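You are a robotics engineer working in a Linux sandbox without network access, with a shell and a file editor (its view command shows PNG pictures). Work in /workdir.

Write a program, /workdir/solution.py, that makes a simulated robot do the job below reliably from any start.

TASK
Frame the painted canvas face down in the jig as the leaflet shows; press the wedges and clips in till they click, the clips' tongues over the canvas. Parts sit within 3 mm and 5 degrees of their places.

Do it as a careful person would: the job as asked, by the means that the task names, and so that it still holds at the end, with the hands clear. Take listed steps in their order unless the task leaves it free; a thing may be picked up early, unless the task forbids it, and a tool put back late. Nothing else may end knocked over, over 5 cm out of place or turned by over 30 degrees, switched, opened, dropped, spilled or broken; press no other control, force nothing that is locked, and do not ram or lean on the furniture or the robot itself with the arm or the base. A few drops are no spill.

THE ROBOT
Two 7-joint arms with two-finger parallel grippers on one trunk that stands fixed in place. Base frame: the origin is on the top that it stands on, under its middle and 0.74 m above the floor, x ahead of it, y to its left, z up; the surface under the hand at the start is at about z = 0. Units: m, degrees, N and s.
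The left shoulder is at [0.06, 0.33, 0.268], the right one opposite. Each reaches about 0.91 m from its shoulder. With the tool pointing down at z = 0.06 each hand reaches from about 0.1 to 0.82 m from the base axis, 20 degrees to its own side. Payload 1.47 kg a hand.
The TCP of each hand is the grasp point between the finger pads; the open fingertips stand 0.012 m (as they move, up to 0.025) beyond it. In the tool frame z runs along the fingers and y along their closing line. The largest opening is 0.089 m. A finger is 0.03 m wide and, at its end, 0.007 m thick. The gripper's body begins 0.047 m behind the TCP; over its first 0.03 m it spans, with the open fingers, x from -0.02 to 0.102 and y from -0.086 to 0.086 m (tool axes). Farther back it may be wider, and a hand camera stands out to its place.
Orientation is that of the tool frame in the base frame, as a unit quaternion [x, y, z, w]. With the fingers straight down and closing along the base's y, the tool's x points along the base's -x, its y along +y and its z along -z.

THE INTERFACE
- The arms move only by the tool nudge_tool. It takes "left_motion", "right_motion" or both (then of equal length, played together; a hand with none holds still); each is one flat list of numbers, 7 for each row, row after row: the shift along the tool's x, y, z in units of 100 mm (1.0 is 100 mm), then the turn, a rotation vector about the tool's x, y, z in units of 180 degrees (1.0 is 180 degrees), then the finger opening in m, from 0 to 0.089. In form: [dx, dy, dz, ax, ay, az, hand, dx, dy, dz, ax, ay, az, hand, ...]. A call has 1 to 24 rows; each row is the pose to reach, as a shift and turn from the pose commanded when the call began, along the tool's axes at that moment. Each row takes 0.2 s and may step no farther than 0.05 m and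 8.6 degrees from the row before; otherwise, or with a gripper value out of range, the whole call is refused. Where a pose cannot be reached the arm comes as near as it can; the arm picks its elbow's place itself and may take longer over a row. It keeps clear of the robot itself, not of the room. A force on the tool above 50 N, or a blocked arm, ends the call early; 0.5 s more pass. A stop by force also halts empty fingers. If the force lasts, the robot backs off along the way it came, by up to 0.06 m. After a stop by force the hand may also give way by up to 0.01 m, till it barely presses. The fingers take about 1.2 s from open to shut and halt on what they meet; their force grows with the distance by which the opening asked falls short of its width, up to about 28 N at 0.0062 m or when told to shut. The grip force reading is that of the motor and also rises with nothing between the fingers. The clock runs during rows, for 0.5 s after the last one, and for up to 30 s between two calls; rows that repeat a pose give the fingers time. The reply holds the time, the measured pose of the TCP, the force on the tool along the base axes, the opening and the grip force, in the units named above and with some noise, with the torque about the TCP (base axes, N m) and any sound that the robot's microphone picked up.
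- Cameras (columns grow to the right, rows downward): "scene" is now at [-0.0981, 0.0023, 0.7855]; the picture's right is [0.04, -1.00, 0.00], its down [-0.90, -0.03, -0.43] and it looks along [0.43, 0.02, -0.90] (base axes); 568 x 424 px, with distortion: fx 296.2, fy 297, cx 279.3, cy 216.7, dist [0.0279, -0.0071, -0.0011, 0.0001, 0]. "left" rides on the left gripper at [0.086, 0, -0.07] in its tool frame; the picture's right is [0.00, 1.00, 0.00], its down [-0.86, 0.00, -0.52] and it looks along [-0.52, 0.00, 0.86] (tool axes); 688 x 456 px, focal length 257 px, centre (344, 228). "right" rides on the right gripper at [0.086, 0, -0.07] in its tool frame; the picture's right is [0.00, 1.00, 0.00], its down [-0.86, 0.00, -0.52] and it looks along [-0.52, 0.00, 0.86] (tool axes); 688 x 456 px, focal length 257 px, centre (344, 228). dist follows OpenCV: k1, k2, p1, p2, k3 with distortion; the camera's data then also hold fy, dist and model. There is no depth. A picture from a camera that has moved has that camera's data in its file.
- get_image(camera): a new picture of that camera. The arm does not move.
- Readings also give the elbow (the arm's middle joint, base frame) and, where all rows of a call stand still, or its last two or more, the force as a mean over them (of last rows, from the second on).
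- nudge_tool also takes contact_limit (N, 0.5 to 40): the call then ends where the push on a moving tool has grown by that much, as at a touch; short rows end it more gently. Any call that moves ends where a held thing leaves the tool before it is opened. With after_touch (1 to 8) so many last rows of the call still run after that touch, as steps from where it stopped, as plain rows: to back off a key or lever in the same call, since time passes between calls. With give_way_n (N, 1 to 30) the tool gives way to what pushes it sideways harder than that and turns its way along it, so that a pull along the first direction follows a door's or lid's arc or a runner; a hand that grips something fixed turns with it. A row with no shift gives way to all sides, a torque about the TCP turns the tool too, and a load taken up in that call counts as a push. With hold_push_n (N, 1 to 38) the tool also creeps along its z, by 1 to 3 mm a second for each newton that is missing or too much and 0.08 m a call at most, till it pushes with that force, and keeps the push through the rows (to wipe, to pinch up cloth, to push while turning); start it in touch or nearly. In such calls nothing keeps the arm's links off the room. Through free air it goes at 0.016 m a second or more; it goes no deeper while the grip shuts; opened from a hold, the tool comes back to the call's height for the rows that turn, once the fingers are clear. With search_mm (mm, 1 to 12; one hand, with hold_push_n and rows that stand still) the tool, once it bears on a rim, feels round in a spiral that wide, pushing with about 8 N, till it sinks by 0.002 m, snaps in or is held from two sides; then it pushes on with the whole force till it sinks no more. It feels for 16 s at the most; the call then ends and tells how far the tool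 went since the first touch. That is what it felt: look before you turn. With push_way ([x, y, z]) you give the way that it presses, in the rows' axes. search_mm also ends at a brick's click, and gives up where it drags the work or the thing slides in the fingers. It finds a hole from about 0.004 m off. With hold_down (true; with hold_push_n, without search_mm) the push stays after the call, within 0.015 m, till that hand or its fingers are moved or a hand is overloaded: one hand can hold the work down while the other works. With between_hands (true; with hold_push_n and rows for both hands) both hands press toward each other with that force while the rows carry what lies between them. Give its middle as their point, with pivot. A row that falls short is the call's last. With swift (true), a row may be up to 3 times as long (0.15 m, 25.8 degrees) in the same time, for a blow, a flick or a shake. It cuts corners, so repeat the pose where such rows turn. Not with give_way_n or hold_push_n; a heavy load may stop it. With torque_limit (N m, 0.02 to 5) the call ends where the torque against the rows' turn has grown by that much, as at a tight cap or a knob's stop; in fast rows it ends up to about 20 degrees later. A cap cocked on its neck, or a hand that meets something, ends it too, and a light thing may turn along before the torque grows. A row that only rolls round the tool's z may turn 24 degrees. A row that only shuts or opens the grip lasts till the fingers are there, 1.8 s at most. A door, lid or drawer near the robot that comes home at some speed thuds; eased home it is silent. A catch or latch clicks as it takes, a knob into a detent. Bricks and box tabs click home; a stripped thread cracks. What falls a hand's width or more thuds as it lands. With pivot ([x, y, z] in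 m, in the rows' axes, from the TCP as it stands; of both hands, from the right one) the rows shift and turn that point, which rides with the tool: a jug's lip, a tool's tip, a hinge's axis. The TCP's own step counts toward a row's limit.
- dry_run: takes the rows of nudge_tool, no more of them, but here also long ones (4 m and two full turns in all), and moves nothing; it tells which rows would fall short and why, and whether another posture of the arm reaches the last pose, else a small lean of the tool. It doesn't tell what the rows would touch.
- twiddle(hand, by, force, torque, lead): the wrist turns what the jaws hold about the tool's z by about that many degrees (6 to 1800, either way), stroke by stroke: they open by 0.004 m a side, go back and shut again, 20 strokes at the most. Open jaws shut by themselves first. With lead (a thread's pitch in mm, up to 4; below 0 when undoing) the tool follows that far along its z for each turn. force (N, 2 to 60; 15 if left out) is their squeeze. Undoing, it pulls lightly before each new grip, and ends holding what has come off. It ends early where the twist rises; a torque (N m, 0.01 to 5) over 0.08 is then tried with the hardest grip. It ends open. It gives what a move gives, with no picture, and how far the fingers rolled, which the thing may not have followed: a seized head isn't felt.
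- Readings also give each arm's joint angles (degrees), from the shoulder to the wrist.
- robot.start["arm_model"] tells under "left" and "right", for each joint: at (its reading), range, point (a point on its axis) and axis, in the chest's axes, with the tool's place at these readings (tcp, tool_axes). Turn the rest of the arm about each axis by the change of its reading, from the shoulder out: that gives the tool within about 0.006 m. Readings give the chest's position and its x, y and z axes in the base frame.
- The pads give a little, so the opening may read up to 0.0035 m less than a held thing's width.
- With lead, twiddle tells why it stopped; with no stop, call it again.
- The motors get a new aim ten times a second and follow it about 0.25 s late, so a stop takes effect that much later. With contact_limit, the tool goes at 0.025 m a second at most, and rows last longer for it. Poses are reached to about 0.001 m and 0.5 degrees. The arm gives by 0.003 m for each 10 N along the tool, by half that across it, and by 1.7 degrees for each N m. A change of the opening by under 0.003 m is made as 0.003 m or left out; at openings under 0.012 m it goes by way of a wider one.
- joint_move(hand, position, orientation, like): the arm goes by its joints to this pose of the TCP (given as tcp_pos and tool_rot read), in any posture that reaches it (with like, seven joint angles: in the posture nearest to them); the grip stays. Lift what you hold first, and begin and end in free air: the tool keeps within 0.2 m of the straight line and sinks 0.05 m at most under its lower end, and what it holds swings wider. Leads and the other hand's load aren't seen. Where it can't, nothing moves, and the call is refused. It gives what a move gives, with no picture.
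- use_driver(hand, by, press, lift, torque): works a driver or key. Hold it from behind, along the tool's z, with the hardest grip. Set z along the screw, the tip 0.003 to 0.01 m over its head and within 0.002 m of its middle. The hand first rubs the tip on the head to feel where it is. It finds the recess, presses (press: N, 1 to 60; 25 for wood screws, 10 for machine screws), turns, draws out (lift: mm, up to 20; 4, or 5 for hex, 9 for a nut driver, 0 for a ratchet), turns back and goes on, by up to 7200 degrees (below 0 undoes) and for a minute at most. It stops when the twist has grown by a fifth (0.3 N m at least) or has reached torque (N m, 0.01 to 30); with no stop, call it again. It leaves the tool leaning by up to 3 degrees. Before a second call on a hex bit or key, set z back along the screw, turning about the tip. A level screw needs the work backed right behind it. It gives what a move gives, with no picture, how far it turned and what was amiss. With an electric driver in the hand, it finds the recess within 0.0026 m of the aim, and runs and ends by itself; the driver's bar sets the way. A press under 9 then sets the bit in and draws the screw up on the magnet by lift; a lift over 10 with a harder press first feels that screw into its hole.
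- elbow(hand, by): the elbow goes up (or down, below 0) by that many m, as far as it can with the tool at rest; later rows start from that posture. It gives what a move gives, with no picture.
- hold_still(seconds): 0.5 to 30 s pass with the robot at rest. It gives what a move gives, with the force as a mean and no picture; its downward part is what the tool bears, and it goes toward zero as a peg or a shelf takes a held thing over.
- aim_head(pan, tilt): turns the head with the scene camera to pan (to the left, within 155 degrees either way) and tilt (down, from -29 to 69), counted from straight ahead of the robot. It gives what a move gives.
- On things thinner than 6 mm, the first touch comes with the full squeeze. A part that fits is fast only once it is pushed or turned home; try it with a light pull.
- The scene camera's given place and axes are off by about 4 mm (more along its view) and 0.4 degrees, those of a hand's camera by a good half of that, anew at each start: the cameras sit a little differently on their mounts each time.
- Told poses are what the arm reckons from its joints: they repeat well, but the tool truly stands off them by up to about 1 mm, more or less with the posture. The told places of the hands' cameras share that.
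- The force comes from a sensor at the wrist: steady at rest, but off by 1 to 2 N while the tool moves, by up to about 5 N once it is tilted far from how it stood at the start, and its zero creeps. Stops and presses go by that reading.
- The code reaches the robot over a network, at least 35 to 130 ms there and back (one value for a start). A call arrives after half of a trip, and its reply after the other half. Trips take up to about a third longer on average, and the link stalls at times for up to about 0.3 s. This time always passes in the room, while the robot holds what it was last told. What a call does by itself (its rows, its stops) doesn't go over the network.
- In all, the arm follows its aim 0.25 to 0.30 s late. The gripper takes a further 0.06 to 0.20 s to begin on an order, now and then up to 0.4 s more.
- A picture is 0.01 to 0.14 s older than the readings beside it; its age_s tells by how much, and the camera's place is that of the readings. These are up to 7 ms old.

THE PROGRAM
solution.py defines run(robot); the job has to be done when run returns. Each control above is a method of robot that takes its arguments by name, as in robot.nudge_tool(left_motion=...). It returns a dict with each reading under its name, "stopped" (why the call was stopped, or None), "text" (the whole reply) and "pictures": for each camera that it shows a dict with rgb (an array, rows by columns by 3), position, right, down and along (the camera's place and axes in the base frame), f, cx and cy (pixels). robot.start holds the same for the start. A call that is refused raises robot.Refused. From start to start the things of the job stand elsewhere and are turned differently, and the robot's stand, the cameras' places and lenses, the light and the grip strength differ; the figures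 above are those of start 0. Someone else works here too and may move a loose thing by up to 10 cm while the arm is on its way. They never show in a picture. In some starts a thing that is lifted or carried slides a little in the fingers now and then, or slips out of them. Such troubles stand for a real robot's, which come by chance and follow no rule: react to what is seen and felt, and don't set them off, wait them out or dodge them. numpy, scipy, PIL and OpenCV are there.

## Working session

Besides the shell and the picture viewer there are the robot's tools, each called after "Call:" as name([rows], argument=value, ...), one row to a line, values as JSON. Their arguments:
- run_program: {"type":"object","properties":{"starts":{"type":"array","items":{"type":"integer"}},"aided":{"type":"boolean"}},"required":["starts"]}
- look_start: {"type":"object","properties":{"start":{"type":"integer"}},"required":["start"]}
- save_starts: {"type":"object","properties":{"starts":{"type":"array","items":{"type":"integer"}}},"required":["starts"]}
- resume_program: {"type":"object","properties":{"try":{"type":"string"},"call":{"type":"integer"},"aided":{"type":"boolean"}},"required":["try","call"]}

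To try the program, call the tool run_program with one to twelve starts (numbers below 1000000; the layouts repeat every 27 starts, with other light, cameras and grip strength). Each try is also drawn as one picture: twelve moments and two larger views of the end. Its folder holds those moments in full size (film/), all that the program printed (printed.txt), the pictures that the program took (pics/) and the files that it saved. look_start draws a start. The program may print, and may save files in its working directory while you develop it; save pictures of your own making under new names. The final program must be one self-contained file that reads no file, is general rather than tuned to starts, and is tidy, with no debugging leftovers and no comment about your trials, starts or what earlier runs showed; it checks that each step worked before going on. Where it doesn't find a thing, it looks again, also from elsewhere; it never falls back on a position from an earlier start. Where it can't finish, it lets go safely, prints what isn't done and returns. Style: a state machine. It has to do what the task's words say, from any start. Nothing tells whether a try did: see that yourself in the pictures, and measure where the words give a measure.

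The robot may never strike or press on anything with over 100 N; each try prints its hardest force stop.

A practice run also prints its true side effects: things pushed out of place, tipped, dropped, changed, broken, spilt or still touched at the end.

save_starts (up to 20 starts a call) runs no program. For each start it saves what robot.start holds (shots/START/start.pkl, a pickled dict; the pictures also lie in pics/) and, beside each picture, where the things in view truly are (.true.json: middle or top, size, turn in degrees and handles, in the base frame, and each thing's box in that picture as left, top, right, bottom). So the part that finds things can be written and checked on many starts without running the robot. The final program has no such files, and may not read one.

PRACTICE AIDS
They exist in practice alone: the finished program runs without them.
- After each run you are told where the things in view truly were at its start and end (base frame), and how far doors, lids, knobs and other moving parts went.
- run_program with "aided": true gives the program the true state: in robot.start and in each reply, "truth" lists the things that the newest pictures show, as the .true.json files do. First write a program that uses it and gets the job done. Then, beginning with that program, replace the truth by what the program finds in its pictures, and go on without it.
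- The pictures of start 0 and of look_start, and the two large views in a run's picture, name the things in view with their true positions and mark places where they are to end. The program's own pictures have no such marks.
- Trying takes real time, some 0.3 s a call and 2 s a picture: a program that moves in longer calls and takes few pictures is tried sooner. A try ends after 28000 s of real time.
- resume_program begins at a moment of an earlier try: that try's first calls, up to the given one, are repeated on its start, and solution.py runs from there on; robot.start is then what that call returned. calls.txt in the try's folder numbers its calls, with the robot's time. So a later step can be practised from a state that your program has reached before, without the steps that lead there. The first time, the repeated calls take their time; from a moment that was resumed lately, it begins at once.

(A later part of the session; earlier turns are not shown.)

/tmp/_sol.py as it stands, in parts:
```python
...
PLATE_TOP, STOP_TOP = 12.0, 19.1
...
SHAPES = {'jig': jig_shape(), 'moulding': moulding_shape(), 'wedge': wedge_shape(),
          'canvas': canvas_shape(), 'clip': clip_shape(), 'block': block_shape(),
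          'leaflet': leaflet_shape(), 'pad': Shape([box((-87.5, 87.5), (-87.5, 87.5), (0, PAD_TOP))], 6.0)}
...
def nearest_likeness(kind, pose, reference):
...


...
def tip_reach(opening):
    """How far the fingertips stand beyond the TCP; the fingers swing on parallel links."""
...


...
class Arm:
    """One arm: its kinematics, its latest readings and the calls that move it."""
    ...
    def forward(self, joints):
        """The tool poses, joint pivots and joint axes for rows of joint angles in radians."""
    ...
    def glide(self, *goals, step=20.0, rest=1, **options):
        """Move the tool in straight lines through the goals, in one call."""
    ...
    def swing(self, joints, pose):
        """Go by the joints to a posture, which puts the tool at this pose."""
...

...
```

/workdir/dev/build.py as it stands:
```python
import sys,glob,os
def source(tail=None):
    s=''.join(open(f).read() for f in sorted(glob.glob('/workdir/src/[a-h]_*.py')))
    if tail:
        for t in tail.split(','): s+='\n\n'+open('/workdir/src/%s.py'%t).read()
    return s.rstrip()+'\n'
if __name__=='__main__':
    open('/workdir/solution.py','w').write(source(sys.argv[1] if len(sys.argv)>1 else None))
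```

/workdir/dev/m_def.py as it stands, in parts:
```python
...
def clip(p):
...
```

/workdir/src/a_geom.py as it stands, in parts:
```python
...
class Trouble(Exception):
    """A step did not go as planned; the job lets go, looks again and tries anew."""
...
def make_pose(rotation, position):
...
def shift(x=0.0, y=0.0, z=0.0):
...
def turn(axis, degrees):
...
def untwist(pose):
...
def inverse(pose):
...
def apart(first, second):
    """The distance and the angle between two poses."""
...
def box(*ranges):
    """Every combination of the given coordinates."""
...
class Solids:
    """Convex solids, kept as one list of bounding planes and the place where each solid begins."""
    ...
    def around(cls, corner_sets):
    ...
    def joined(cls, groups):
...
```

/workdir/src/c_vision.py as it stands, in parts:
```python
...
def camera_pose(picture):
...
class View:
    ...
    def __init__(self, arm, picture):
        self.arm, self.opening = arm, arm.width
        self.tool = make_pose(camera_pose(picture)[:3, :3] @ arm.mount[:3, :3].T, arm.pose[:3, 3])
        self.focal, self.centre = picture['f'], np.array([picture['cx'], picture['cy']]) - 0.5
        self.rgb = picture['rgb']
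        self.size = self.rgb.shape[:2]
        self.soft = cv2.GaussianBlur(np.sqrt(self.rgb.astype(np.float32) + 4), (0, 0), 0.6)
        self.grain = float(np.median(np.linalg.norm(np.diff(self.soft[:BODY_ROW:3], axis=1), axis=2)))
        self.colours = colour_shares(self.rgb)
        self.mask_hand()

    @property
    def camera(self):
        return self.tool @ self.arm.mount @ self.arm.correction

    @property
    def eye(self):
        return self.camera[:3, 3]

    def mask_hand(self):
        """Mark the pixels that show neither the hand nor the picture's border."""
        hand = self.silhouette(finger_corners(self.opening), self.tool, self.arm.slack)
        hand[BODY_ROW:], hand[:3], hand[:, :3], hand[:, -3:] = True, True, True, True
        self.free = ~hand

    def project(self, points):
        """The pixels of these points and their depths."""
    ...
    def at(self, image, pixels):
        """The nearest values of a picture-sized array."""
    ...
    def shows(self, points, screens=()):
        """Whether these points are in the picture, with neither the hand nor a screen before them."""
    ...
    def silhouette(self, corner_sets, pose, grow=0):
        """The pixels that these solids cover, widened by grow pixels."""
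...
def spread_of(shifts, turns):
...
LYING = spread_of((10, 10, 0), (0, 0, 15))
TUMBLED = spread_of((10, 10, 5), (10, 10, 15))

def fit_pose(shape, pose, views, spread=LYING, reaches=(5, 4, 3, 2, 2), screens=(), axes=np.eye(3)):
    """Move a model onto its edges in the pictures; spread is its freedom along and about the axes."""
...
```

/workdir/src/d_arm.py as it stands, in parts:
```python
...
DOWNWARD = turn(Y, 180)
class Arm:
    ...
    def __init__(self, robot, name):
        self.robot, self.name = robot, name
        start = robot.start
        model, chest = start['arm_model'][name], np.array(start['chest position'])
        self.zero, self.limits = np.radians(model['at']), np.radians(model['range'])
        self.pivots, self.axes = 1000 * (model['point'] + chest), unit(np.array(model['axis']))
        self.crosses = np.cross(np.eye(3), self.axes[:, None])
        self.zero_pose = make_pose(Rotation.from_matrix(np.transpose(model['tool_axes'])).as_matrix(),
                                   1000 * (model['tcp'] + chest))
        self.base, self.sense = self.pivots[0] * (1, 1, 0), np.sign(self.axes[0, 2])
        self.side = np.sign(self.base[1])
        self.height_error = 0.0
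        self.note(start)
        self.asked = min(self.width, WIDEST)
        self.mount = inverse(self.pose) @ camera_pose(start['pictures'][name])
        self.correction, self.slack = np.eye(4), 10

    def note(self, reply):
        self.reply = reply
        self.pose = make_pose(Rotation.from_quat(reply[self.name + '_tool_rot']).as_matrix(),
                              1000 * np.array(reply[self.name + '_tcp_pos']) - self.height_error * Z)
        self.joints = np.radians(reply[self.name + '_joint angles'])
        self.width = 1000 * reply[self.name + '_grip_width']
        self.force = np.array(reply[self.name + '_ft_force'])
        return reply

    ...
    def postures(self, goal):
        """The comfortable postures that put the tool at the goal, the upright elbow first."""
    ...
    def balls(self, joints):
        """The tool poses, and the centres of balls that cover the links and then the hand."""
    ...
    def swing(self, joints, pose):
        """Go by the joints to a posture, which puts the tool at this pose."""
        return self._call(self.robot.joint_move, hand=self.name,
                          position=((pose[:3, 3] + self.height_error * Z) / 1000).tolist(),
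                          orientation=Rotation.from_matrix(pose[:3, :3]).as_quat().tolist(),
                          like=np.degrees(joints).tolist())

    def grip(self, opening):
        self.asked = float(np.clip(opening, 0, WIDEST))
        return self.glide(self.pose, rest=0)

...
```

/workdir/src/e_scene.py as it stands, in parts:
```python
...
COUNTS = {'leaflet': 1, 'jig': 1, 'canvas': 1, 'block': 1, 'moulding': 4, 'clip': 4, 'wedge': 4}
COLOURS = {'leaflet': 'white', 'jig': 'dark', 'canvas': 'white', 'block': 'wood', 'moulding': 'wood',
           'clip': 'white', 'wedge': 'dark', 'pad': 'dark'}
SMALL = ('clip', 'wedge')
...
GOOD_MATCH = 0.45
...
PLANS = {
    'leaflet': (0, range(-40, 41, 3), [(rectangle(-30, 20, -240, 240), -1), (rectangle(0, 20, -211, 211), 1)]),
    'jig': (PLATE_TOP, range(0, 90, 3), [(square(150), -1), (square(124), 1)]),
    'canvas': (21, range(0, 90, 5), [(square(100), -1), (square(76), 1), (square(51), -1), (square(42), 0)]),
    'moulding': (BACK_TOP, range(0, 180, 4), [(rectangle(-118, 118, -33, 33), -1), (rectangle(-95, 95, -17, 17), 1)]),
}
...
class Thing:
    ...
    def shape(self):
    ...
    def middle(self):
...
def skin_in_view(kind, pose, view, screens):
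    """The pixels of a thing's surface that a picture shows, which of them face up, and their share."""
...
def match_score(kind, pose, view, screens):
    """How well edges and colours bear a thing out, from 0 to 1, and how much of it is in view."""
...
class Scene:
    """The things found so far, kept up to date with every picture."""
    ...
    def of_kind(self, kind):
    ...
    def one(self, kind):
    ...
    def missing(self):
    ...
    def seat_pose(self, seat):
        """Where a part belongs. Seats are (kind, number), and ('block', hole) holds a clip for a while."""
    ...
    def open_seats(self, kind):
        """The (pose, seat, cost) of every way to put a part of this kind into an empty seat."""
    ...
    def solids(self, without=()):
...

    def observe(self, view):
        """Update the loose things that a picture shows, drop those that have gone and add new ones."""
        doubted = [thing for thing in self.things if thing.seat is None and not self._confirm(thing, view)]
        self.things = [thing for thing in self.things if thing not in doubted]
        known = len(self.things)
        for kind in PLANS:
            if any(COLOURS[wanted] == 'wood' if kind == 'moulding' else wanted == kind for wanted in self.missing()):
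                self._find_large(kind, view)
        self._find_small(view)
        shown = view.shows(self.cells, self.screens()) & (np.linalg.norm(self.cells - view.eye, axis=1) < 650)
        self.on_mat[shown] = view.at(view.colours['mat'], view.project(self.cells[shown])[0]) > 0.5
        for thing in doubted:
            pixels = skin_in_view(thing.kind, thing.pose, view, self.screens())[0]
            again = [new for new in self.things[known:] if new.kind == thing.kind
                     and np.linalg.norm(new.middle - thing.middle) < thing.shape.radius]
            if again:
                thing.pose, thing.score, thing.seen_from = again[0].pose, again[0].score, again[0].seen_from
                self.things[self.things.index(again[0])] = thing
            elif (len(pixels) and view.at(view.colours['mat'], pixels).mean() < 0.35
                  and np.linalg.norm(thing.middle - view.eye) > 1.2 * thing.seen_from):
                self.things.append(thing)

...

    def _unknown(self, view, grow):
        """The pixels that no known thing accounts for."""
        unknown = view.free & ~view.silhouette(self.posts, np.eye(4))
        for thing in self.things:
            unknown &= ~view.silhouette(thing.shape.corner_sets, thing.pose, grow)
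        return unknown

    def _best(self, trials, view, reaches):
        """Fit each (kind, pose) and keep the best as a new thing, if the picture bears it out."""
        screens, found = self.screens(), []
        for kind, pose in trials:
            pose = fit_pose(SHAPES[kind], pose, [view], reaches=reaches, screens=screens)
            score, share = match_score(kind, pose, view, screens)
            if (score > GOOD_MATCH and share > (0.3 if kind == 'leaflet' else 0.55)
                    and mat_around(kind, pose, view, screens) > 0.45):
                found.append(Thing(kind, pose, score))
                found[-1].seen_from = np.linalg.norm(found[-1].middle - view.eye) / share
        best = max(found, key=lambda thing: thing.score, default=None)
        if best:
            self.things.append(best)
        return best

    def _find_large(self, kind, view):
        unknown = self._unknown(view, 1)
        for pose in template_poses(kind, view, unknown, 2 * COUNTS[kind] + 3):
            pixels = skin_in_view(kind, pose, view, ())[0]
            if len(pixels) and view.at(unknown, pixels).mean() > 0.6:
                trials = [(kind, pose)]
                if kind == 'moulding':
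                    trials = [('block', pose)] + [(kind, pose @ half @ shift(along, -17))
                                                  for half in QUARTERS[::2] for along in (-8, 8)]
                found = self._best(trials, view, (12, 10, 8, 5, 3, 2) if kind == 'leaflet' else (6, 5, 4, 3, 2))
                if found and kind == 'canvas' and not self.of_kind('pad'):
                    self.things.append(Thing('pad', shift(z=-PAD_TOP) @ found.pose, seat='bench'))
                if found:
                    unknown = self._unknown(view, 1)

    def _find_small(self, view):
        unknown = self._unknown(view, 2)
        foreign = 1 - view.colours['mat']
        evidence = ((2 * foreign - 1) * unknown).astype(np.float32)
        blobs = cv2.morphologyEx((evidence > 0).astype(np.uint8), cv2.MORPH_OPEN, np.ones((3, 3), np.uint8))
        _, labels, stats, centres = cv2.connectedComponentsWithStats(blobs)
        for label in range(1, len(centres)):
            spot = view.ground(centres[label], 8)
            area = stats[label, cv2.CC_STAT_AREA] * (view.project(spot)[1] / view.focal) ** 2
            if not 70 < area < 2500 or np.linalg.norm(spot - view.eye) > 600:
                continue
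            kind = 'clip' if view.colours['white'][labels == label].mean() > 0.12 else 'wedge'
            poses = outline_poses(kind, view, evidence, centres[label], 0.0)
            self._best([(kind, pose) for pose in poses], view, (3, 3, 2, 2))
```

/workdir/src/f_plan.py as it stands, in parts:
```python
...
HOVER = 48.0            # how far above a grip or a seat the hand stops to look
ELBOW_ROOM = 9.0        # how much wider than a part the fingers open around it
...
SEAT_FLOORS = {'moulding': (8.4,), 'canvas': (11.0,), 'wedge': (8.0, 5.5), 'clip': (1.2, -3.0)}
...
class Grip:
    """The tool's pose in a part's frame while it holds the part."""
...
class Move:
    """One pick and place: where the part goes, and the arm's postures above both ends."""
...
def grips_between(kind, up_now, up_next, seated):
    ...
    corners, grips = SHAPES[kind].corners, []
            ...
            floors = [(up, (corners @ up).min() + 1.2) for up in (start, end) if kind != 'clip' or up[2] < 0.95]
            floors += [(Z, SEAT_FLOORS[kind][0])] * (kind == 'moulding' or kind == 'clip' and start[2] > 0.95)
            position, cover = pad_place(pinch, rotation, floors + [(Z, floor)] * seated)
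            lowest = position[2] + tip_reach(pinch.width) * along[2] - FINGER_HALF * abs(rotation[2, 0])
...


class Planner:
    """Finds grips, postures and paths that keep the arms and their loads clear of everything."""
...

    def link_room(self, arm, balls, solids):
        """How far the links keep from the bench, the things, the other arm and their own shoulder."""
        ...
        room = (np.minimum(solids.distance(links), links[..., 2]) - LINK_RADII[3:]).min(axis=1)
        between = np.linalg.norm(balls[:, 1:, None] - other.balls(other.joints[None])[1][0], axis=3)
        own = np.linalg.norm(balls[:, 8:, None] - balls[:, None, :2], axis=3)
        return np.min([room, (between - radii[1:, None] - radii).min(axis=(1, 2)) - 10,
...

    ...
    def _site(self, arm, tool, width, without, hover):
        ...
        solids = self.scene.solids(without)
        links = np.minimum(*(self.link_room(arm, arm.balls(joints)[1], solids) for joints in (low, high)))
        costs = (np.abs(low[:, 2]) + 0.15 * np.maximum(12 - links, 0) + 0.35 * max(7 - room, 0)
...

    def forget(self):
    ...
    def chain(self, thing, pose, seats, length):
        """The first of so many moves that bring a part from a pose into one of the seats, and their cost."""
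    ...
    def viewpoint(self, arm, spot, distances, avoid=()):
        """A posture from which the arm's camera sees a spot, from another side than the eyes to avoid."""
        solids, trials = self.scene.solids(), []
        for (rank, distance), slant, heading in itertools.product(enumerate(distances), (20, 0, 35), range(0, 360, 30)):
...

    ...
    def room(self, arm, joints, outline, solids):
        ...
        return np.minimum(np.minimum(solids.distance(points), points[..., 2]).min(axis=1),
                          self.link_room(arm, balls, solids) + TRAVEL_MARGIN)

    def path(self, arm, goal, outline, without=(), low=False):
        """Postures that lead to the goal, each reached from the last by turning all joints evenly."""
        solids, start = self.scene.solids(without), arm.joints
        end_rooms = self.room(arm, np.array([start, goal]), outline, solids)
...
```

```bash
cd /workdir; python3 - <<'E'
p='src/f_plan.py';s=open(p).read()
s=s.replace("""            floors += [(Z, SEAT_FLOORS[kind][0])] * (kind == 'moulding' or kind == 'clip' and start[2] > 0.95)
""","""            if kind == 'moulding' or kind == 'clip' and start[2] > 0.95:
                floors.append((Z, SEAT_FLOORS[kind][0]))
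""")
open(p,'w').write(s)
E
cd dev; timeout 550 python3 p1.py 1 22 | grep -v '^moul\|^wedg'
```

```text
== 1 [ 305.   -100.      9.55] []
canv [ 240. -494.   12.] n 1 r ('canvas', 0) w 33.5 lean [0, 0] short 0.0 cost 0.3 q3 [0. 0.] hops 1 1 t 0.3 0.1
clip [336. 426.   8.] n 2 l ('block', 0) w 36.0 lean [20, 70] short 3.4 cost 4.4 q3 [  0. -30.] hops 1 2 t 2.6 0.3
clip [268. 311.  16.] n 1 r ('clip', 1) w 16.0 lean [15, 15] short 0.0 cost 0.8 q3 [0. 0.] hops 2 1 t 0.2 0.2
clip [347. 252.   8.] n 2 l ('block', 0) w 36.0 lean [20, 70] short 3.4 cost 4.5 q3 [  0. -30.] hops 1 2 t 1.8 0.6
clip [264. 315.  16.] n 1 r ('clip', 0) w 16.0 lean [15, 15] short 0.0 cost 0.9 q3 [0. 0.] hops 2 2 t 0.2 0.2
clip [562. 207.   8.] n 2 l ('block', 0) w 36.0 lean [20, 70] short 3.4 cost 3.9 q3 [  0. -30.] hops 1 2 t 2.5 0.2
clip [278. 329.  16.] n 1 r ('clip', 2) w 16.0 lean [0, 0] short 0.0 cost 0.4 q3 [0. 0.] hops 2 1 t 0.2 0.4
clip [268. 259.   8.] n 2 r ('block', 0) w 36.0 lean [20, 70] short 3.4 cost 3.9 q3 [30.  0.] hops 2 2 t 1.7 0.4
clip [281. 325.  16.] n 1 r ('clip', 3) w 16.0 lean [0, 0] short 0.0 cost 0.6 q3 [0. 0.] hops 2 2 t 0.3 0.3
total 17
== 22 [305.   200.     9.55] []
canv [ 317. -239.   12.] n 1 r ('canvas', 0) w 33.5 lean [0, 0] short 0.0 cost 0.1 q3 [0. 0.] hops 1 1 t 0.4 0.2
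clip [250. 730.   8.] n 2 l ('block', 0) w 36.0 lean [20, 70] short 3.4 cost 3.5 q3 [0. 0.] hops 1 1 t 2.3 0.2
clip [281. 625.  16.] n 1 l ('clip', 0) w 16.0 lean [0, 0] short 0.0 cost 0.3 q3 [0. 0.] hops 1 1 t 0.2 0.2
clip [249. 522.   8.] n 2 l ('block', 0) w 36.0 lean [20, 70] short 3.4 cost 3.5 q3 [0. 0.] hops 1 1 t 1.3 0.1
clip [272. 630.  16.] n 1 l ('clip', 1) w 16.0 lean [0, 0] short 0.0 cost 0.4 q3 [0. 0.] hops 1 1 t 0.2 0.4
clip [502. 642.   8.] n 2 l ('block', 0) w 36.0 lean [20, 70] short 3.4 cost 4.1 q3 [0. 0.] hops 1 2 t 1.2 0.2
clip [278. 629.  16.] n 1 l ('clip', 2) w 16.0 lean [0, 0] short 0.0 cost 1.0 q3 [0. 0.] hops 1 1 t 0.4 0.1
clip [484. 454.   8.] n 3 l [290.  -2.] w 36.0 lean [35, 35] short 0.0 cost 13.4 q3 [0. 0.] hops 1 3 t 1.4 5.3
clip [300.   0.   8.] n 2 l ('block', 0) w 36.0 lean [13, 77] short 0.0 cost 5.0 q3 [-30.   0.] hops 2 4 t 1.4 3.8
clip [272. 630.  16.] n 1 l ('clip', 3) w 16.0 lean [15, 15] short 0.0 cost 1.3 q3 [0. 0.] hops 1 1 t 0.3 0.1
total 24
```

```bash
cd /workdir/dev; (timeout 570 python3 p1.py 4 5 9 11 13 15 16 17 > /tmp/pa.txt 2>&1 & timeout 570 python3 p1.py 18 19 20 21 23 24 25 > /tmp/pb.txt 2>&1; wait); cat /tmp/pa.txt /tmp/pb.txt | grep -v "n 1 \|n 2 . ('block'"
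```

```text
== 4 [ 305.   -100.      9.55] []
total 47
== 5 [ 305.   -100.      9.55] ['wedge']
clip [468.   6.   8.] n 3 r [130. -38.] w 36.0 lean [0, 0] short 0.0 cost 9.6 q3 [0. 0.] hops 2 1 t 8.7 0.4
clip [207. 292.   8.] n 3 r [290. 102.] w 36.0 lean [15, 15] short 0.0 cost 9.2 q3 [0. 0.] hops 2 1 t 10.1 0.9
total 67
== 9 [ 305.   -100.      9.55] []
clip [90. 67.  8.] n 3 l [290. 102.] w 36.0 lean [0, 0] short 0.0 cost 8.6 q3 [0. 0.] hops 2 1 t 6.8 0.6
total 50
== 11 [ 305.   -100.      9.55] []
clip [459.  39.   8.] n 3 r [110. -38.] w 36.0 lean [0, 0] short 0.0 cost 9.4 q3 [0. 0.] hops 2 1 t 4.4 0.5
total 51
== 13 [305.   100.     9.55] ['clip', 'wedge']
clip [261. 429.   8.] n 3 l [290. -98.] w 36.0 lean [15, 15] short 0.0 cost 8.7 q3 [0. 0.] hops 1 1 t 5.2 0.3
clip [328. 456.   8.] n 3 l [118.  30.] w 36.0 lean [0, 0] short 0.0 cost 9.2 q3 [60.  0.] hops 1 1 t 1.9 0.2
clip [403. 453.   8.] n 3 l [110.  38.] w 36.0 lean [0, 0] short 0.0 cost 12.6 q3 [0. 0.] hops 1 1 t 2.0 0.3
total 31
== 15 [ 305.   -200.      9.55] ['clip']
STUCK clip [array([284., -49.,   8.])] 0.5
total 13
== 16 [305.   200.     9.55] []
clip [419. 438.   8.] n 3 l [290.  -2.] w 36.0 lean [0, 0] short 0.0 cost 9.5 q3 [0. 0.] hops 1 2 t 2.3 1.2
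total 23
== 17 [ 305.   -100.      9.55] []
clip [259. 259.   8.] n 3 r [130. -38.] w 36.0 lean [0, 0] short 0.0 cost 10.7 q3 [0. 0.] hops 2 2 t 2.4 0.3
clip [465.  24.   8.] n 3 r [130. -38.] w 36.0 lean [0, 0] short 0.0 cost 10.4 q3 [-30.   0.] hops 2 1 t 2.3 0.2
total 21
== 18 [ 305.   -100.      9.55] []
total 45
== 19 [255.   -50.     9.55] ['clip']
STUCK moulding [array([  88. , -211. ,    8.5])] 1.9
total 11
== 20 [ 305.   -200.      9.55] ['moulding']
total 4
== 21 [ 305.   -100.      9.55] ['clip', 'wedge']
clip [252. 412.   8.] n 3 l [290. 102.] w 36.0 lean [15, 15] short 0.0 cost 10.7 q3 [ 0. 60.] hops 1 1 t 10.1 0.4
total 39
== 23 [ 305.   -100.      9.55] []
clip [616. 238.   8.] n 3 l [290. 102.] w 36.0 lean [0, 0] short 0.0 cost 8.1 q3 [0. 0.] hops 1 1 t 5.0 0.4
clip [ 96. 130.   8.] n 3 r [110. -38.] w 36.0 lean [0, 0] short 0.0 cost 11.8 q3 [60.  0.] hops 2 2 t 3.9 1.1
total 59
== 24 [ 305.   -150.      9.55] []
clip [593. 172.   8.] n 3 l [290.  38.] w 36.0 lean [15, 15] short 0.0 cost 9.1 q3 [0. 0.] hops 1 3 t 4.1 4.3
clip [ 61. 162.   8.] n 3 l [290.  42.] w 36.0 lean [25, 25] short 0.0 cost 10.1 q3 [0. 0.] hops 2 1 t 4.1 0.3
total 61
Traceback (most recent call last):
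  File "/workdir/dev/p1.py", line 15, in <module>
    sc=layout(k);pl=Planner(sc);print('==',k,sc.one('jig').middle,sc.missing());t0=time.time()
  File "/workdir/dev/p1.py", line 8, in layout
    b=sc.one('block').pose[:3,3];sc.things.append(Thing('jig',shift(b[0]-45,b[1]-420),1))
      ^^^^^^^^^^^^^^^^^^^^
AttributeError: 'NoneType' object has no attribute 'pose'
```

```bash
cd /workdir; python3 - <<'E'
def sub(p,a,b,n=1):
    s=open(p).read(); assert a in s,(p,a); open(p,'w').write(s.replace(a,b) if n==0 else s.replace(a,b,n))
# arm error as a 3-vector, home posture
sub('src/d_arm.py',"self.height_error = 0.0","self.error = np.zeros(3)        # how far the told TCP stands off the true one")
sub('src/d_arm.py',"- self.height_error * Z)","- self.error)")
sub('src/d_arm.py',"pose[:3, 3] + self.height_error * Z","pose[:3, 3] + self.error")
sub('src/d_arm.py',"""        self.correction, self.slack = np.eye(4), 10
""","""        self.correction, self.slack = np.eye(4), 10
        self.home = self.postures(shift(300, 620 * self.side, 330) @ turn(Z, 180 + 50 * self.side) @ DOWNWARD)[0]
""")
sub('src/d_arm.py',"""    def grip(self, opening):""","""    def revise(self, error):
        \"\"\"Take a newly measured offset of the told TCP into account.\"\"\"
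        self.error, self.pose = self.error + error, shift(*-error) @ self.pose

    def grip(self, opening):""")
sub('src/c_vision.py',"""        self.tool = make_pose(camera_pose(picture)[:3, :3] @ arm.mount[:3, :3].T, arm.pose[:3, 3])
""","""        self.told = make_pose(camera_pose(picture)[:3, :3] @ arm.mount[:3, :3].T, arm.pose[:3, 3] + arm.error)
""")
sub('src/c_vision.py',"""    @property
    def camera(self):""","""    @property
    def tool(self):
        return shift(*-self.arm.error) @ self.told

    @property
    def camera(self):""")
sub('src/f_plan.py','''    def link_room(self, arm, balls, solids):''','''    def link_room(self, arm, balls, solids, parked):''')
sub('src/f_plan.py',"""        between = np.linalg.norm(balls[:, 1:, None] - other.balls(other.joints[None])[1][0], axis=3)
""","""        others = other.balls((other.home if parked else other.joints)[None])[1][0]
        between = np.linalg.norm(balls[:, 1:, None] - others, axis=3)
""")
sub('src/f_plan.py',"arm.balls(joints)[1], solids) for","arm.balls(joints)[1], solids, True) for")
sub('src/f_plan.py',"self.link_room(arm, balls, solids) + TRAVEL","self.link_room(arm, balls, solids, False) + TRAVEL")
E
cat dev/t1.py; ls runs; ls runs/006_start22 runs/006_start22/pics | head -30; df -h /workdir | tail -1; cat runs/006_start22/calls.txt | head -8 | cut -c1-250
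```

```text
from tr import *
ims=[]
for r in ('006_start0','006_start22'):
    arms,vs,T,D=log_views('/workdir/runs/%s/log.pkl'%r)
    sc=Scene(arms)
    for v in vs:
        t=time.time();sc.observe(v);print(round(time.time()-t,1),[(x.kind[:3],round(float(x.score),2)) for x in sc.things]); ims.append(draw(v,sc.things))
    print(compare(sc,T))
sheet(ims,3,'/workdir/pics/m1.png')
001_start0
004_start1
005_start1
006_start0
006_start22
runs/006_start22:
calls.txt
film
film.png
log.pkl
pics
printed.txt
solution.py

runs/006_start22/pics:
000_left.json
000_left.png
000_right.json
000_right.png
000_scene.json
000_scene.png
007_right.json
007_right.png
010_right.json
010_right.png
013_right.json
013_right.png
017_left.json
017_left.png
020_left.json
020_left.png
023_left.json
023_left.png
/dev/vda        252G  1.7G   80G   2% /
1 2.0 s nudge_tool
2 4.1 s nudge_tool
3 6.8 s joint_move
4 13.2 s joint_move
5 13.3 s get_image
6 19.5 s joint_move
7 19.6 s get_image
8 24.5 s joint_move
```

```bash
cd /workdir; python3 - <<'E'
def sub(p,a,b,n=1):
    s=open(p).read(); assert a in s,(p,a); open(p,'w').write(s.replace(a,b) if n==0 else s.replace(a,b,n))
p='src/e_scene.py'
s=open(p).read()
i=s.index("    def observe(self, view):"); j=s.index("    def _unknown(self")
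s=s[:i]+'''    def obstacles(self, without=()):
        """What the arms must avoid; till the leaflet is found, it may stand anywhere."""
        unseen = [] if self.one('leaflet') else [Solids.around([box((-100, 900), (-1200, 1200), (0, 262))])]
        return Solids.joined([self.solids(without)] + unseen)

    def find_landmarks(self, view):
        """Look for the jig and the leaflet with a camera whose true place is not known yet."""
        for kind in ('leaflet', 'jig'):
            if not self.one(kind):
                self._find_large(kind, view, FLOATING)

    def observe(self, view):
        """Update the loose things that a picture shows, drop those that have gone and add new ones."""
        doubted = [thing for thing in self.things if thing.seat is None and not self._confirm(thing, view)]
        self.things = [thing for thing in self.things if thing not in doubted]
        known = len(self.things)
        for kind in PLANS:
            if any(COLOURS[wanted] == 'wood' if kind == 'moulding' else wanted == kind for wanted in self.missing()):
                self._find_large(kind, view, LYING)
        while self._find_small(view):
            pass
        found = self.things[known:]
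        for thing in doubted:
            pixels = skin_in_view(thing.kind, thing.pose, view, self.screens(*found))[0]
            again = min((new for new in found if new.kind == thing.kind), default=None,
                        key=lambda new: np.linalg.norm(new.middle - thing.middle))
            if again and (np.linalg.norm(again.middle - thing.middle) < thing.shape.radius or COUNTS[thing.kind] == 1):
                thing.pose, thing.score, thing.seen_from = again.pose, again.score, again.seen_from
                self.things[self.things.index(again)] = thing
                found.remove(again)
            elif thing.kind == 'leaflet' or (len(pixels) and view.at(view.colours['mat'], pixels).mean() < 0.35
                                             and np.linalg.norm(thing.middle - view.eye) > 250):
                self.things.append(thing)
        shown = view.shows(self.cells, self.screens()) & (np.linalg.norm(self.cells - view.eye, axis=1) < 650)
        self.on_mat[shown] = view.at(view.colours['mat'], view.project(self.cells[shown])[0]) > 0.5

    def _confirm(self, thing, view):
        """Whether a thing can stay as known; a small part that is seen from nearer is sought anew."""
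        screens, distance = self.screens(thing), np.linalg.norm(thing.middle - view.eye)
        share = skin_in_view(thing.kind, thing.pose, view, screens)[2]
        if distance > 600 or share < 0.4:
            return True
        if thing.kind in SMALL and share > 0.7 and distance / share < 0.8 * thing.seen_from:
            return False
        wide = int(np.clip(1200 / distance, 3, 9))
        pose = fit_pose(thing.shape, thing.pose, [view], reaches=(wide, wide, 3, 2, 2), screens=screens)
        score = match_score(thing.kind, pose, view, screens)[0]
        if score < GOOD_MATCH:
            return False
        if distance / share < 1.2 * thing.seen_from or apart(pose, thing.pose)[0] > distance / 80:
            thing.pose, thing.score, thing.seen_from = pose, score, distance / share
        return True

'''+s[j:]
open(p,'w').write(s)
sub(p,"def _best(self, trials, view, reaches):","def _best(self, trials, view, reaches, spread=LYING):")
sub(p,"pose = fit_pose(SHAPES[kind], pose, [view], reaches=reaches, screens=screens)","pose = fit_pose(SHAPES[kind], pose, [view], spread, reaches, screens)")
sub(p,"def _find_large(self, kind, view):","def _find_large(self, kind, view, spread):")
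sub(p,"""found = self._best(trials, view, (12, 10, 8, 5, 3, 2) if kind == 'leaflet' else (6, 5, 4, 3, 2))""","""reaches = (12, 10, 8, 5, 3, 2) if kind == 'leaflet' else (6, 5, 4, 3, 2)
                found = self._best(trials, view, reaches, spread)""")
sub(p,"""    def _find_small(self, view):
        unknown = self._unknown(view, 2)""","""    def _find_small(self, view):
        \"\"\"Try each blob that no known thing accounts for; tells whether one may hold a further part.\"\"\"
        unknown, more = self._unknown(view, 2), False""")
sub(p,"""            self._best([(kind, pose) for pose in poses], view, (3, 3, 2, 2))
""","""            found = self._best([(kind, pose) for pose in poses], view, (3, 3, 2, 2))
            if found:
                left = (labels == label) & ~view.silhouette(found.shape.corner_sets, found.pose, 2)
                more |= 70 < area * left.sum() / stats[label, cv2.CC_STAT_AREA] < 0.8 * area
        return more
""")
sub('src/c_vision.py',"TUMBLED =","FLOATING = spread_of((10, 10, 6), (0, 0, 15))\nTUMBLED =")
sub('src/f_plan.py',"solids, start = self.scene.solids(without), arm.joints","solids, start = self.scene.obstacles(without), arm.joints")
sub('src/f_plan.py',"solids, trials = self.scene.solids(), []","solids, trials = self.scene.solids(), []")
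E
cat > src/g_job.py <<'E'
# ------------------------------------------------------------------ the job

STEPS = ('moulding', 'wedge', 'canvas', 'clip')
SURVEY_HEIGHT = 420.0
TOUCH, PRESS = 4.0, 30.0        # forces in N
MOST_TROUBLES = 30
SETTLED = spread_of((1, 1, 0.3), (0, 0, 0.6))
IN_HAND = spread_of((1.0, 0.2, 0.5), (1, 3, 1))


class Job:
    """The state machine: each state is a method that returns the next one."""

    def __init__(self, robot):
        self.arms = [Arm(robot, name) for name in ('right', 'left')]
        self.scene = Scene(self.arms)
        self.planner = Planner(self.scene)
        self.views = []         # the pictures taken before the cameras were calibrated
        self.move = None        # the pick and place under way
        self.held = None        # the pose of the part in the tool frame, while it is held
        self.troubles = 0

    def run(self, state):
        while state:
            try:
                state = state()
            except Trouble as trouble:
                print('Trouble:', trouble)
                self.troubles += 1
                state = None

    # -------------------------------------------------------------- motions that the states share

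    def go(self, arm, joints, pose=None):
        """Take an arm to a posture by a clear path, once the other arm is out of the way."""
        for other in self.arms:
            if other is not arm and np.abs(other.joints - other.home).max() > 0.3:
                self.travel(other, other.home)
        self.travel(arm, joints, pose)

    def travel(self, arm, joints, pose=None):
        loaded = self.held is not None and arm is self.move.arm
        outline = self.planner.outline(arm, (self.move.thing.shape, self.held) if loaded else None)
        route = self.planner.path(arm, joints, outline, [self.move.thing] if loaded else [], loaded)
        poses = list(arm.forward(route)[0])
        for posture, goal in zip(route, poses if pose is None else poses[:-1] + [pose]):
            reply = arm.swing(posture, goal)
            if loaded:
                self.check_hold()
            if reply['stopped']:
                raise Trouble(f'the {arm.name} arm was stopped: {reply["stopped"]}')

    def go_above(self, arm, tool, width, without=(), hover=HOVER):
        site = self.planner.site(arm, tool, width, without, hover)
        if site:
            self.go(arm, site[1], shift(z=hover) @ tool)
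        return bool(site)

    def check_hold(self):
        if self.move.arm.width < self.move.grip.width - 5:
            self.held = None
            raise Trouble(f'the {self.move.thing.kind} is not in the fingers')

    @staticmethod
    def lower(arm, tool, force=TOUCH):
        """Go to a pose but stop at a touch; gives how far above that pose the tool ends."""
        arm.glide(tool, step=4.0, contact_limit=force)
        return arm.pose[2, 3] - tool[2, 3]

    @staticmethod
    def rise(arm, height):
        arm.glide(shift(z=height) @ arm.pose)

    # -------------------------------------------------------------- getting to know the bench

    def survey(self):
        """Look over the whole bench from above with each hand."""
        for arm in self.arms:
            if arm.pose[2, 3] < 330:
                self.rise(arm, 335 - arm.pose[2, 3])
            arm.grip(0)
        for arm in self.arms:
            for y in (-60, 190, 440):
                camera = shift(330, arm.side * y, SURVEY_HEIGHT) @ turn(Z, -90 * arm.side) @ make_pose(np.c_[Y, X, -Z], 0)
                tool = camera @ inverse(arm.mount)
                for joints in arm.postures(tool)[:1]:
                    self.go(arm, joints, tool)
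                    self.views.append(arm.look())
                    self.scene.find_landmarks(self.views[-1])
        return self.calibrate

    def calibrate(self):
        """Measure each arm's height on the jig's plate and its camera's place against the jig."""
        jig = self.scene.one('jig')
        jig.pose, jig.seat = shift(z=-jig.pose[2, 3]) @ jig.pose, 'bench'
        for arm in self.arms[::-1]:
            self.touch_plate(arm, jig)
            views = []
            for distance in (260, 230, 200, 170):
                viewpoint = self.planner.viewpoint(arm, jig.middle, (distance,), [view.eye for view in views])
                if viewpoint:
                    self.go(arm, *viewpoint)
                    views.append(arm.look())
            pose = calibrate(arm, jig.pose, views)
            if arm is self.arms[-1]:
                jig.pose = pose
            arm.revise(pose[:3, 3] - jig.pose[:3, 3])
            arm.slack = 4
            self.views += views
        self.scene.things = [jig, self.scene.one('leaflet')]
        self.scene.one('leaflet').seen_from = np.inf
        self.scene.one('leaflet').pose[2, 3] = 0
        for view in self.views:
            view.mask_hand()
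            self.scene.observe(view)
        self.views = []
        return self.choose

    def touch_plate(self, arm, jig):
        spot = shift(*jig.middle[:2], PLATE_TOP + tip_reach(0))
        tools = [spot @ turn(Z, heading) @ shift(along, 0, 1) @ DOWNWARD for heading in range(0, 360, 45) for along in (0, 40)]
        sites = [self.planner.site(arm, tool, 0, (), 20.0) for tool in tools]
        tool = tools[min(range(len(tools)), key=lambda k: sites[k][0] if sites[k] else np.inf)]
        if self.go_above(arm, tool, 0, (), 20.0):
            self.lower(arm, shift(z=4) @ tool)
            arm.glide(shift(z=-5) @ tool, step=1.0, rest=0, contact_limit=2.5)
            height = arm.pose[2, 3] - spot[2, 3]
            if arm.reply['stopped'] and abs(height) < 3:
                arm.revise(height * Z)
            self.rise(arm, 40)

    # -------------------------------------------------------------- one pick and place

    def choose(self):
        """Plan the next move of the first step that is not done."""
        kind = next((kind for kind in STEPS if self.scene.open_seats(kind)), None)
        if kind is None:
            return self.leave
        self.planner.forget()
        seats = self.scene.open_seats(kind)
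        loose = [thing for thing in self.scene.of_kind(kind) if thing.seat is None or thing.seat[0] == 'block']
        for length in range(1, 5):
            for thing in sorted(loose, key=lambda thing: (thing.failures, -thing.score)):
                self.move = self.planner.chain(thing, thing.pose, seats, length)
                if self.move:
                    return self.approach
        raise Trouble('nothing to move')

    def approach(self):
        """Go above the part with open fingers and look at it closely."""
        move = self.move
        arm, thing, planned = move.arm, move.thing, move.thing.pose
        arm.grip(move.grip.width + ELBOW_ROOM)
        self.go(arm, move.pick, shift(z=HOVER) @ planned @ move.grip.pose)
        view = arm.look()
        if thing.seat:
            thing.pose = fit_pose(thing.shape, thing.pose, [view], spread_of((1, 1, 1), (3, 3, 8)), screens=self.scene.screens(thing))
        self.scene.observe(view)
        if thing not in self.scene.things:
            return self.choose
        thing.pose = nearest_likeness(thing.kind, thing.pose, planned)
        distance, angle = apart(thing.pose, planned)
        if distance > 10 or angle > 15 or not self.planner.site(arm, thing.pose @ move.grip.pose, move.grip.width, [thing]):
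            return self.choose
        return self.grasp

    def grasp(self):
        move = self.move
        arm, thing, tool = move.arm, move.thing, move.thing.pose @ move.grip.pose
        arm.glide(shift(z=HOVER - 15) @ tool)
        if self.lower(arm, tool) > 2.5:
            raise Trouble(f'the fingers met something above the {thing.kind}')
        if arm.reply['stopped']:
            self.rise(arm, 1.0)
        arm.grip(0)
        self.held = inverse(arm.pose) @ thing.pose
        thing.seat = None
        self.check_hold()
        return self.carry

    def carry(self):
        move = self.move
        self.rise(move.arm, 30)
        self.check_hold()
        self.go(move.arm, move.place, shift(z=HOVER + move.grip.short) @ move.target @ move.grip.pose)
        return self.set_down

    def set_down(self):
        """Look at the part in the fingers and at its seat, and bring the two together."""
        move = self.move
        arm, thing = move.arm, move.thing
        view = arm.look()
        thing.pose = fit_pose(thing.shape, view.tool @ self.held, [view], IN_HAND, axes=view.tool[:3, :3])
        self.held = inverse(view.tool) @ thing.pose
        target = move.target
        if move.seat:
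            before = self.scene.seat_pose(move.seat)
            for other in self.scene.things:
                if other.kind in ('jig', 'block') or other.kind == 'moulding' and other.seat:
                    other.pose = fit_pose(other.shape, other.pose, [view], SETTLED, (4, 3, 2, 2), self.scene.screens(other))
            target = self.scene.seat_pose(move.seat) @ inverse(before) @ target
        self.target = target
        tool = target @ inverse(self.held)
        if move.seat and thing.kind == 'moulding':
            outward = shift(*-1.5 * target[:3, 1])
            arm.glide(shift(z=28) @ outward @ tool)
            self.lower(arm, shift(z=8.3) @ outward @ tool)
            self.lower(arm, shift(z=8.3) @ tool, 8)
        else:
            arm.glide(shift(z=22) @ tool)
        return self.insert

    def insert(self):
        move = self.move
        arm, thing = move.arm, move.thing
        tool = self.target @ inverse(self.held)
        gap = self.lower(arm, shift(z=move.grip.short - 1) @ tool, 6) + move.grip.short - 1
        print('gap', thing.kind, move.seat, round(gap, 1), move.grip.short)
        return self.release

    def release(self):
        move = self.move
        arm, thing = move.arm, move.thing
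        arm.grip(move.grip.width + ELBOW_ROOM)
        self.held, thing.pose, thing.seat = None, self.target, move.seat
        self.rise(arm, HOVER)
        return self.check

    def check(self):
        move = self.move
        arm, thing = move.arm, move.thing
        view = arm.look()
        pose = fit_pose(thing.shape, thing.pose, [view], SETTLED, screens=self.scene.screens(thing))
        print('check', thing.kind, untwist(inverse(thing.pose) @ pose).round(2), match_score(thing.kind, pose, view, self.scene.screens(thing)))
        thing.pose = pose
        return self.choose

    def leave(self):
        for arm in self.arms:
            self.travel(arm, arm.home)
        return None
E
cat > src/h_run.py <<'E'


def run(robot):
    job = Job(robot)
    job.run(job.survey)
E
cat > src/t_log.py <<'E'
import pickle, time, copy, os, functools, traceback
np.set_printoptions(precision=2, suppress=True, linewidth=170)
TRACE, LOOKS = [], []
class Spy:
    def __init__(self, robot):
        self._r, self.n, self.start, self.Refused, self.truth = robot, 0, robot.start, robot.Refused, None
    def __getattr__(self, name):
        if name.startswith('_'): raise AttributeError(name)
        f = getattr(self._r, name)
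        def call(**k):
            self.n += 1
            try:
                r = f(**k)
            except self.Refused as e:
                TRACE.append('%d %s REFUSED %s' % (self.n, name, e)); raise
            self.truth = r.get('truth', self.truth)
            if name != 'get_image':
                h = k.get('hand') or ('left' if 'left_motion' in k else 'right')
                o = {a: b for a, b in k.items() if 'motion' not in a and a not in ('hand', 'position', 'orientation', 'like')}
                extra = {a: b for a, b in r.items() if not a.startswith(('left_', 'right_', 'chest', 'head')) and a not in ('t', 'text', 'pictures', 'truth', 'stopped')}
                TRACE.append('%d t%.0f %s %s %s p%s F%s w%.1f %s %s' % (self.n, r['t'], name[:5], h[0], o or '', (1000 * np.array(r[h + '_tcp_pos'])).round(1), np.round(r[h + '_ft_force'], 1), 1000 * r[h + '_grip_width'], r['stopped'] or '', extra or ''))
                if os.environ.get('TXT') or 'click' in r['text'] or 'thud' in r['text'] or 'search_mm' in k: TRACE.append('   TXT ' + ' | '.join(l for l in r['text'].split('\n') if not l.startswith(('left_', 'right_', 'chest', 'head', 't:')) and 'truth' not in l)[:500])
            return r
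        return call
def snapshot(job):
    arms = {a.name: {k: copy.deepcopy(v) for k, v in a.__dict__.items() if k not in ('robot', 'reply')} for a in job.arms}
    things = [dict(t.__dict__) for t in job.scene.things]
    m = job.move and dict(job.move.__dict__, thing=job.scene.things.index(job.move.thing) if job.move.thing in job.scene.things else None, arm=job.move.arm.name, grip=dict(job.move.grip.__dict__))
    rest = {k: v for k, v in job.__dict__.items() if k not in ('arms', 'scene', 'planner', 'views', 'move') and not callable(v)}
    return copy.deepcopy(dict(arms=arms, things=things, move=m, rest=rest, on_mat=job.scene.on_mat))
def restore(job, s):
    s = copy.deepcopy(s)
    for a in job.arms: a.__dict__.update(s['arms'][a.name])
    job.scene.things = []
    for t in s['things']:
        x = Thing(t['kind'], t['pose']); x.__dict__.update(t); job.scene.things.append(x)
    job.scene.on_mat = s['on_mat']; job.__dict__.update(s['rest'])
    m = s['move']
    job.move = m and m['thing'] is not None and Move(**dict(m, thing=job.scene.things[m['thing']], arm=next(a for a in job.arms if a.name == m['arm']), grip=Grip(**m['grip']))) or None
STATES = 'survey calibrate choose search approach grasp carry set_down insert release press check inspect leave recover put_back give_up nudge'.split()
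def run(robot):
    global print
    spy, states, t0 = Spy(robot), [], time.process_time()
    resume = globals().get('RESUME')
    if resume:
        old = pickle.load(open('/workdir/runs/%s/log.pkl' % resume[0], 'rb'))
        now, spy.start = robot.start, old['start']
    job = Job(spy)
    real_print = print
    def print(*a):
        real_print(*a); TRACE.append('>> ' + ' '.join(map(str, a)))
    look = Arm.look
    def spied(arm):
        s = snapshot(job); v = look(arm)
        LOOKS.append(dict(n=spy.n, state=states[-1][1], arm=arm.name, told=v.told, opening=v.opening, focal=v.focal, centre=v.centre, snap=s, truth=spy.truth))
        TRACE.append('%d look %s' % (spy.n, arm.name))
        return v
    Arm.look = spied
    def wrap(name, f):
        @functools.wraps(f)
        def state():
            states.append((spy.n, name, snapshot(job))); m = job.move
            TRACE.append('== %s @%d cpu%.0f' % (name, spy.n, time.process_time() - t0) + (' %s %s->%s %s w%.0f cost%.1f' % (m.thing.kind, m.thing.middle.round(), m.seat or m.target[:2, 3].round(), m.arm.name, m.grip.width, m.cost) if name == 'approach' else ''))
            if globals().get('STOP') and STOP(job, name): return None
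            return f()
        return state
    for name in STATES:
        if hasattr(job, name): setattr(job, name, wrap(name, getattr(job, name)))
    first = job.survey
    if resume:
        n, name, s = [x for x in old['states'] if x[0] == resume[1] and (len(resume) < 3 or x[1] == resume[2])][0]
        restore(job, s); spy.n = n; first = getattr(job, name)
        for a in job.arms: a.reply = now
    try:
        job.run(first)
    except Exception:
        print(traceback.format_exc())
    states.append((spy.n, 'choose', snapshot(job)))
    open('trace.txt', 'w').write('\n'.join(TRACE) + '\n')
    pickle.dump(dict(looks=LOOKS, states=states, start=spy.start), open('log.pkl', 'wb'))
    real_print('calls', spy.n, 'looks', len(LOOKS), 'cpu', round(time.process_time() - t0), 'troubles', job.troubles)
E
cat > src/t_x.py <<'E'
def STOP(job, name): return name == 'release' and job.move.thing.kind == 'wedge'
E
tail -c 300 src/f_plan.py | od -c | tail -3; python3 dev/build.py t_log,t_x && python3 -c "import solution"
```

```text
0000420       f   o   r       t   h   e       {   a   r   m   .   n   a
0000440   m   e   }       a   r   m   '   )  \n  \n  \n
0000454
```

Call:
run_program(starts=[1], aided=true)

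```text
start 1: the program ran to its end; ended at 200 s after 116 calls; force stops 0; side effects: none; picture: runs/007_start1/film.png
truly, at the start (base frame, m): frame molding middle [0.212, 0.088, 0.009], turned 0.0 degrees; frame molding middle [0.409, 0.188, 0.009], turned 179.0 degrees; frame molding middle [0.276, -0.286, 0.009], turned 3.0 degrees; frame molding middle [0.346, -0.353, 0.009], turned 0.0 degrees; painted canvas middle [0.24, -0.494, 0.013], turned -83.0 degrees; corner wedge middle [0.192, 0.263, 0.008], turned 98.0 degrees; canvas clip middle [0.336, 0.426, 0.008], turned 147.0 degrees; corner wedge middle [0.378, 0.133, 0.008], turned -77.0 degrees; canvas clip middle [0.347, 0.252, 0.008], turned 7.0 degrees; corner wedge middle [0.385, 0.06, 0.008], turned -54.0 degrees; canvas clip middle [0.562, 0.207, 0.008], turned 125.0 degrees; corner wedge middle [0.514, 0.249, 0.008], turned 14.0 degrees; canvas clip middle [0.268, 0.259, 0.008], turned 9.0 degrees; clip block middle [0.35, 0.32, 0.007], turned -90.0 degrees; framing leaflet middle [0.618, -0.095, 0.133], turned -90.0 degrees
truly, at the end (base frame, m): frame molding middle [0.305, -0.189, 0.021], turned 0.0 degrees; frame molding middle [0.306, -0.012, 0.021], turned 180.0 degrees; frame molding middle [0.393, -0.103, 0.031], turned 91.0 degrees; frame molding middle [0.216, -0.099, 0.021], turned -90.0 degrees; painted canvas middle [0.24, -0.494, 0.013], turned -83.0 degrees; corner wedge middle [0.192, 0.263, 0.008], turned 98.0 degrees; canvas clip middle [0.336, 0.426, 0.008], turned 147.0 degrees; corner wedge middle [0.378, 0.133, 0.008], turned -77.0 degrees; canvas clip middle [0.347, 0.252, 0.008], turned 7.0 degrees; corner wedge middle [0.385, 0.06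, 0.008], turned -54.0 degrees; canvas clip middle [0.562, 0.207, 0.008], turned 125.0 degrees; corner wedge middle [0.514, 0.249, 0.008], turned 14.0 degrees; canvas clip middle [0.268, 0.259, 0.008], turned 9.0 degrees; framing leaflet middle [0.618, -0.095, 0.133], turned -90.0 degrees; felt pad middle [0.24, -0.494, 0.002], turned -83.0 degrees; clip block middle [0.35, 0.32, 0.007], turned -90.0 degrees
gap moulding ('moulding', 0) 0.1 0.0
check moulding [ 0.18 -0.09  0.08 -0.    0.   -0.  ] (np.float64(0.7690923531329655), np.float64(1.0))
gap moulding ('moulding', 2) 0.2 0.0
check moulding [-0.    0.34  0.1  -0.    0.   -0.  ] (np.float64(0.7623366346128225), np.float64(1.0))
gap moulding ('moulding', 1) 12.7 0.0
check moulding [-0.39  0.32  0.37  0.   -0.    0.02] (np.float64(0.4358757773273106), np.float64(1.0))
gap moulding ('moulding', 3) 0.5 0.0
check moulding [-1.16  0.49 -0.07 -0.    0.    0.  ] (np.float64(0.6865219595104093), np.float64(0.988950276243094))
Trouble: the right arm refused a move: it found no way there; nothing moved
calls 116 looks 26 cpu 16 troubles 1
```

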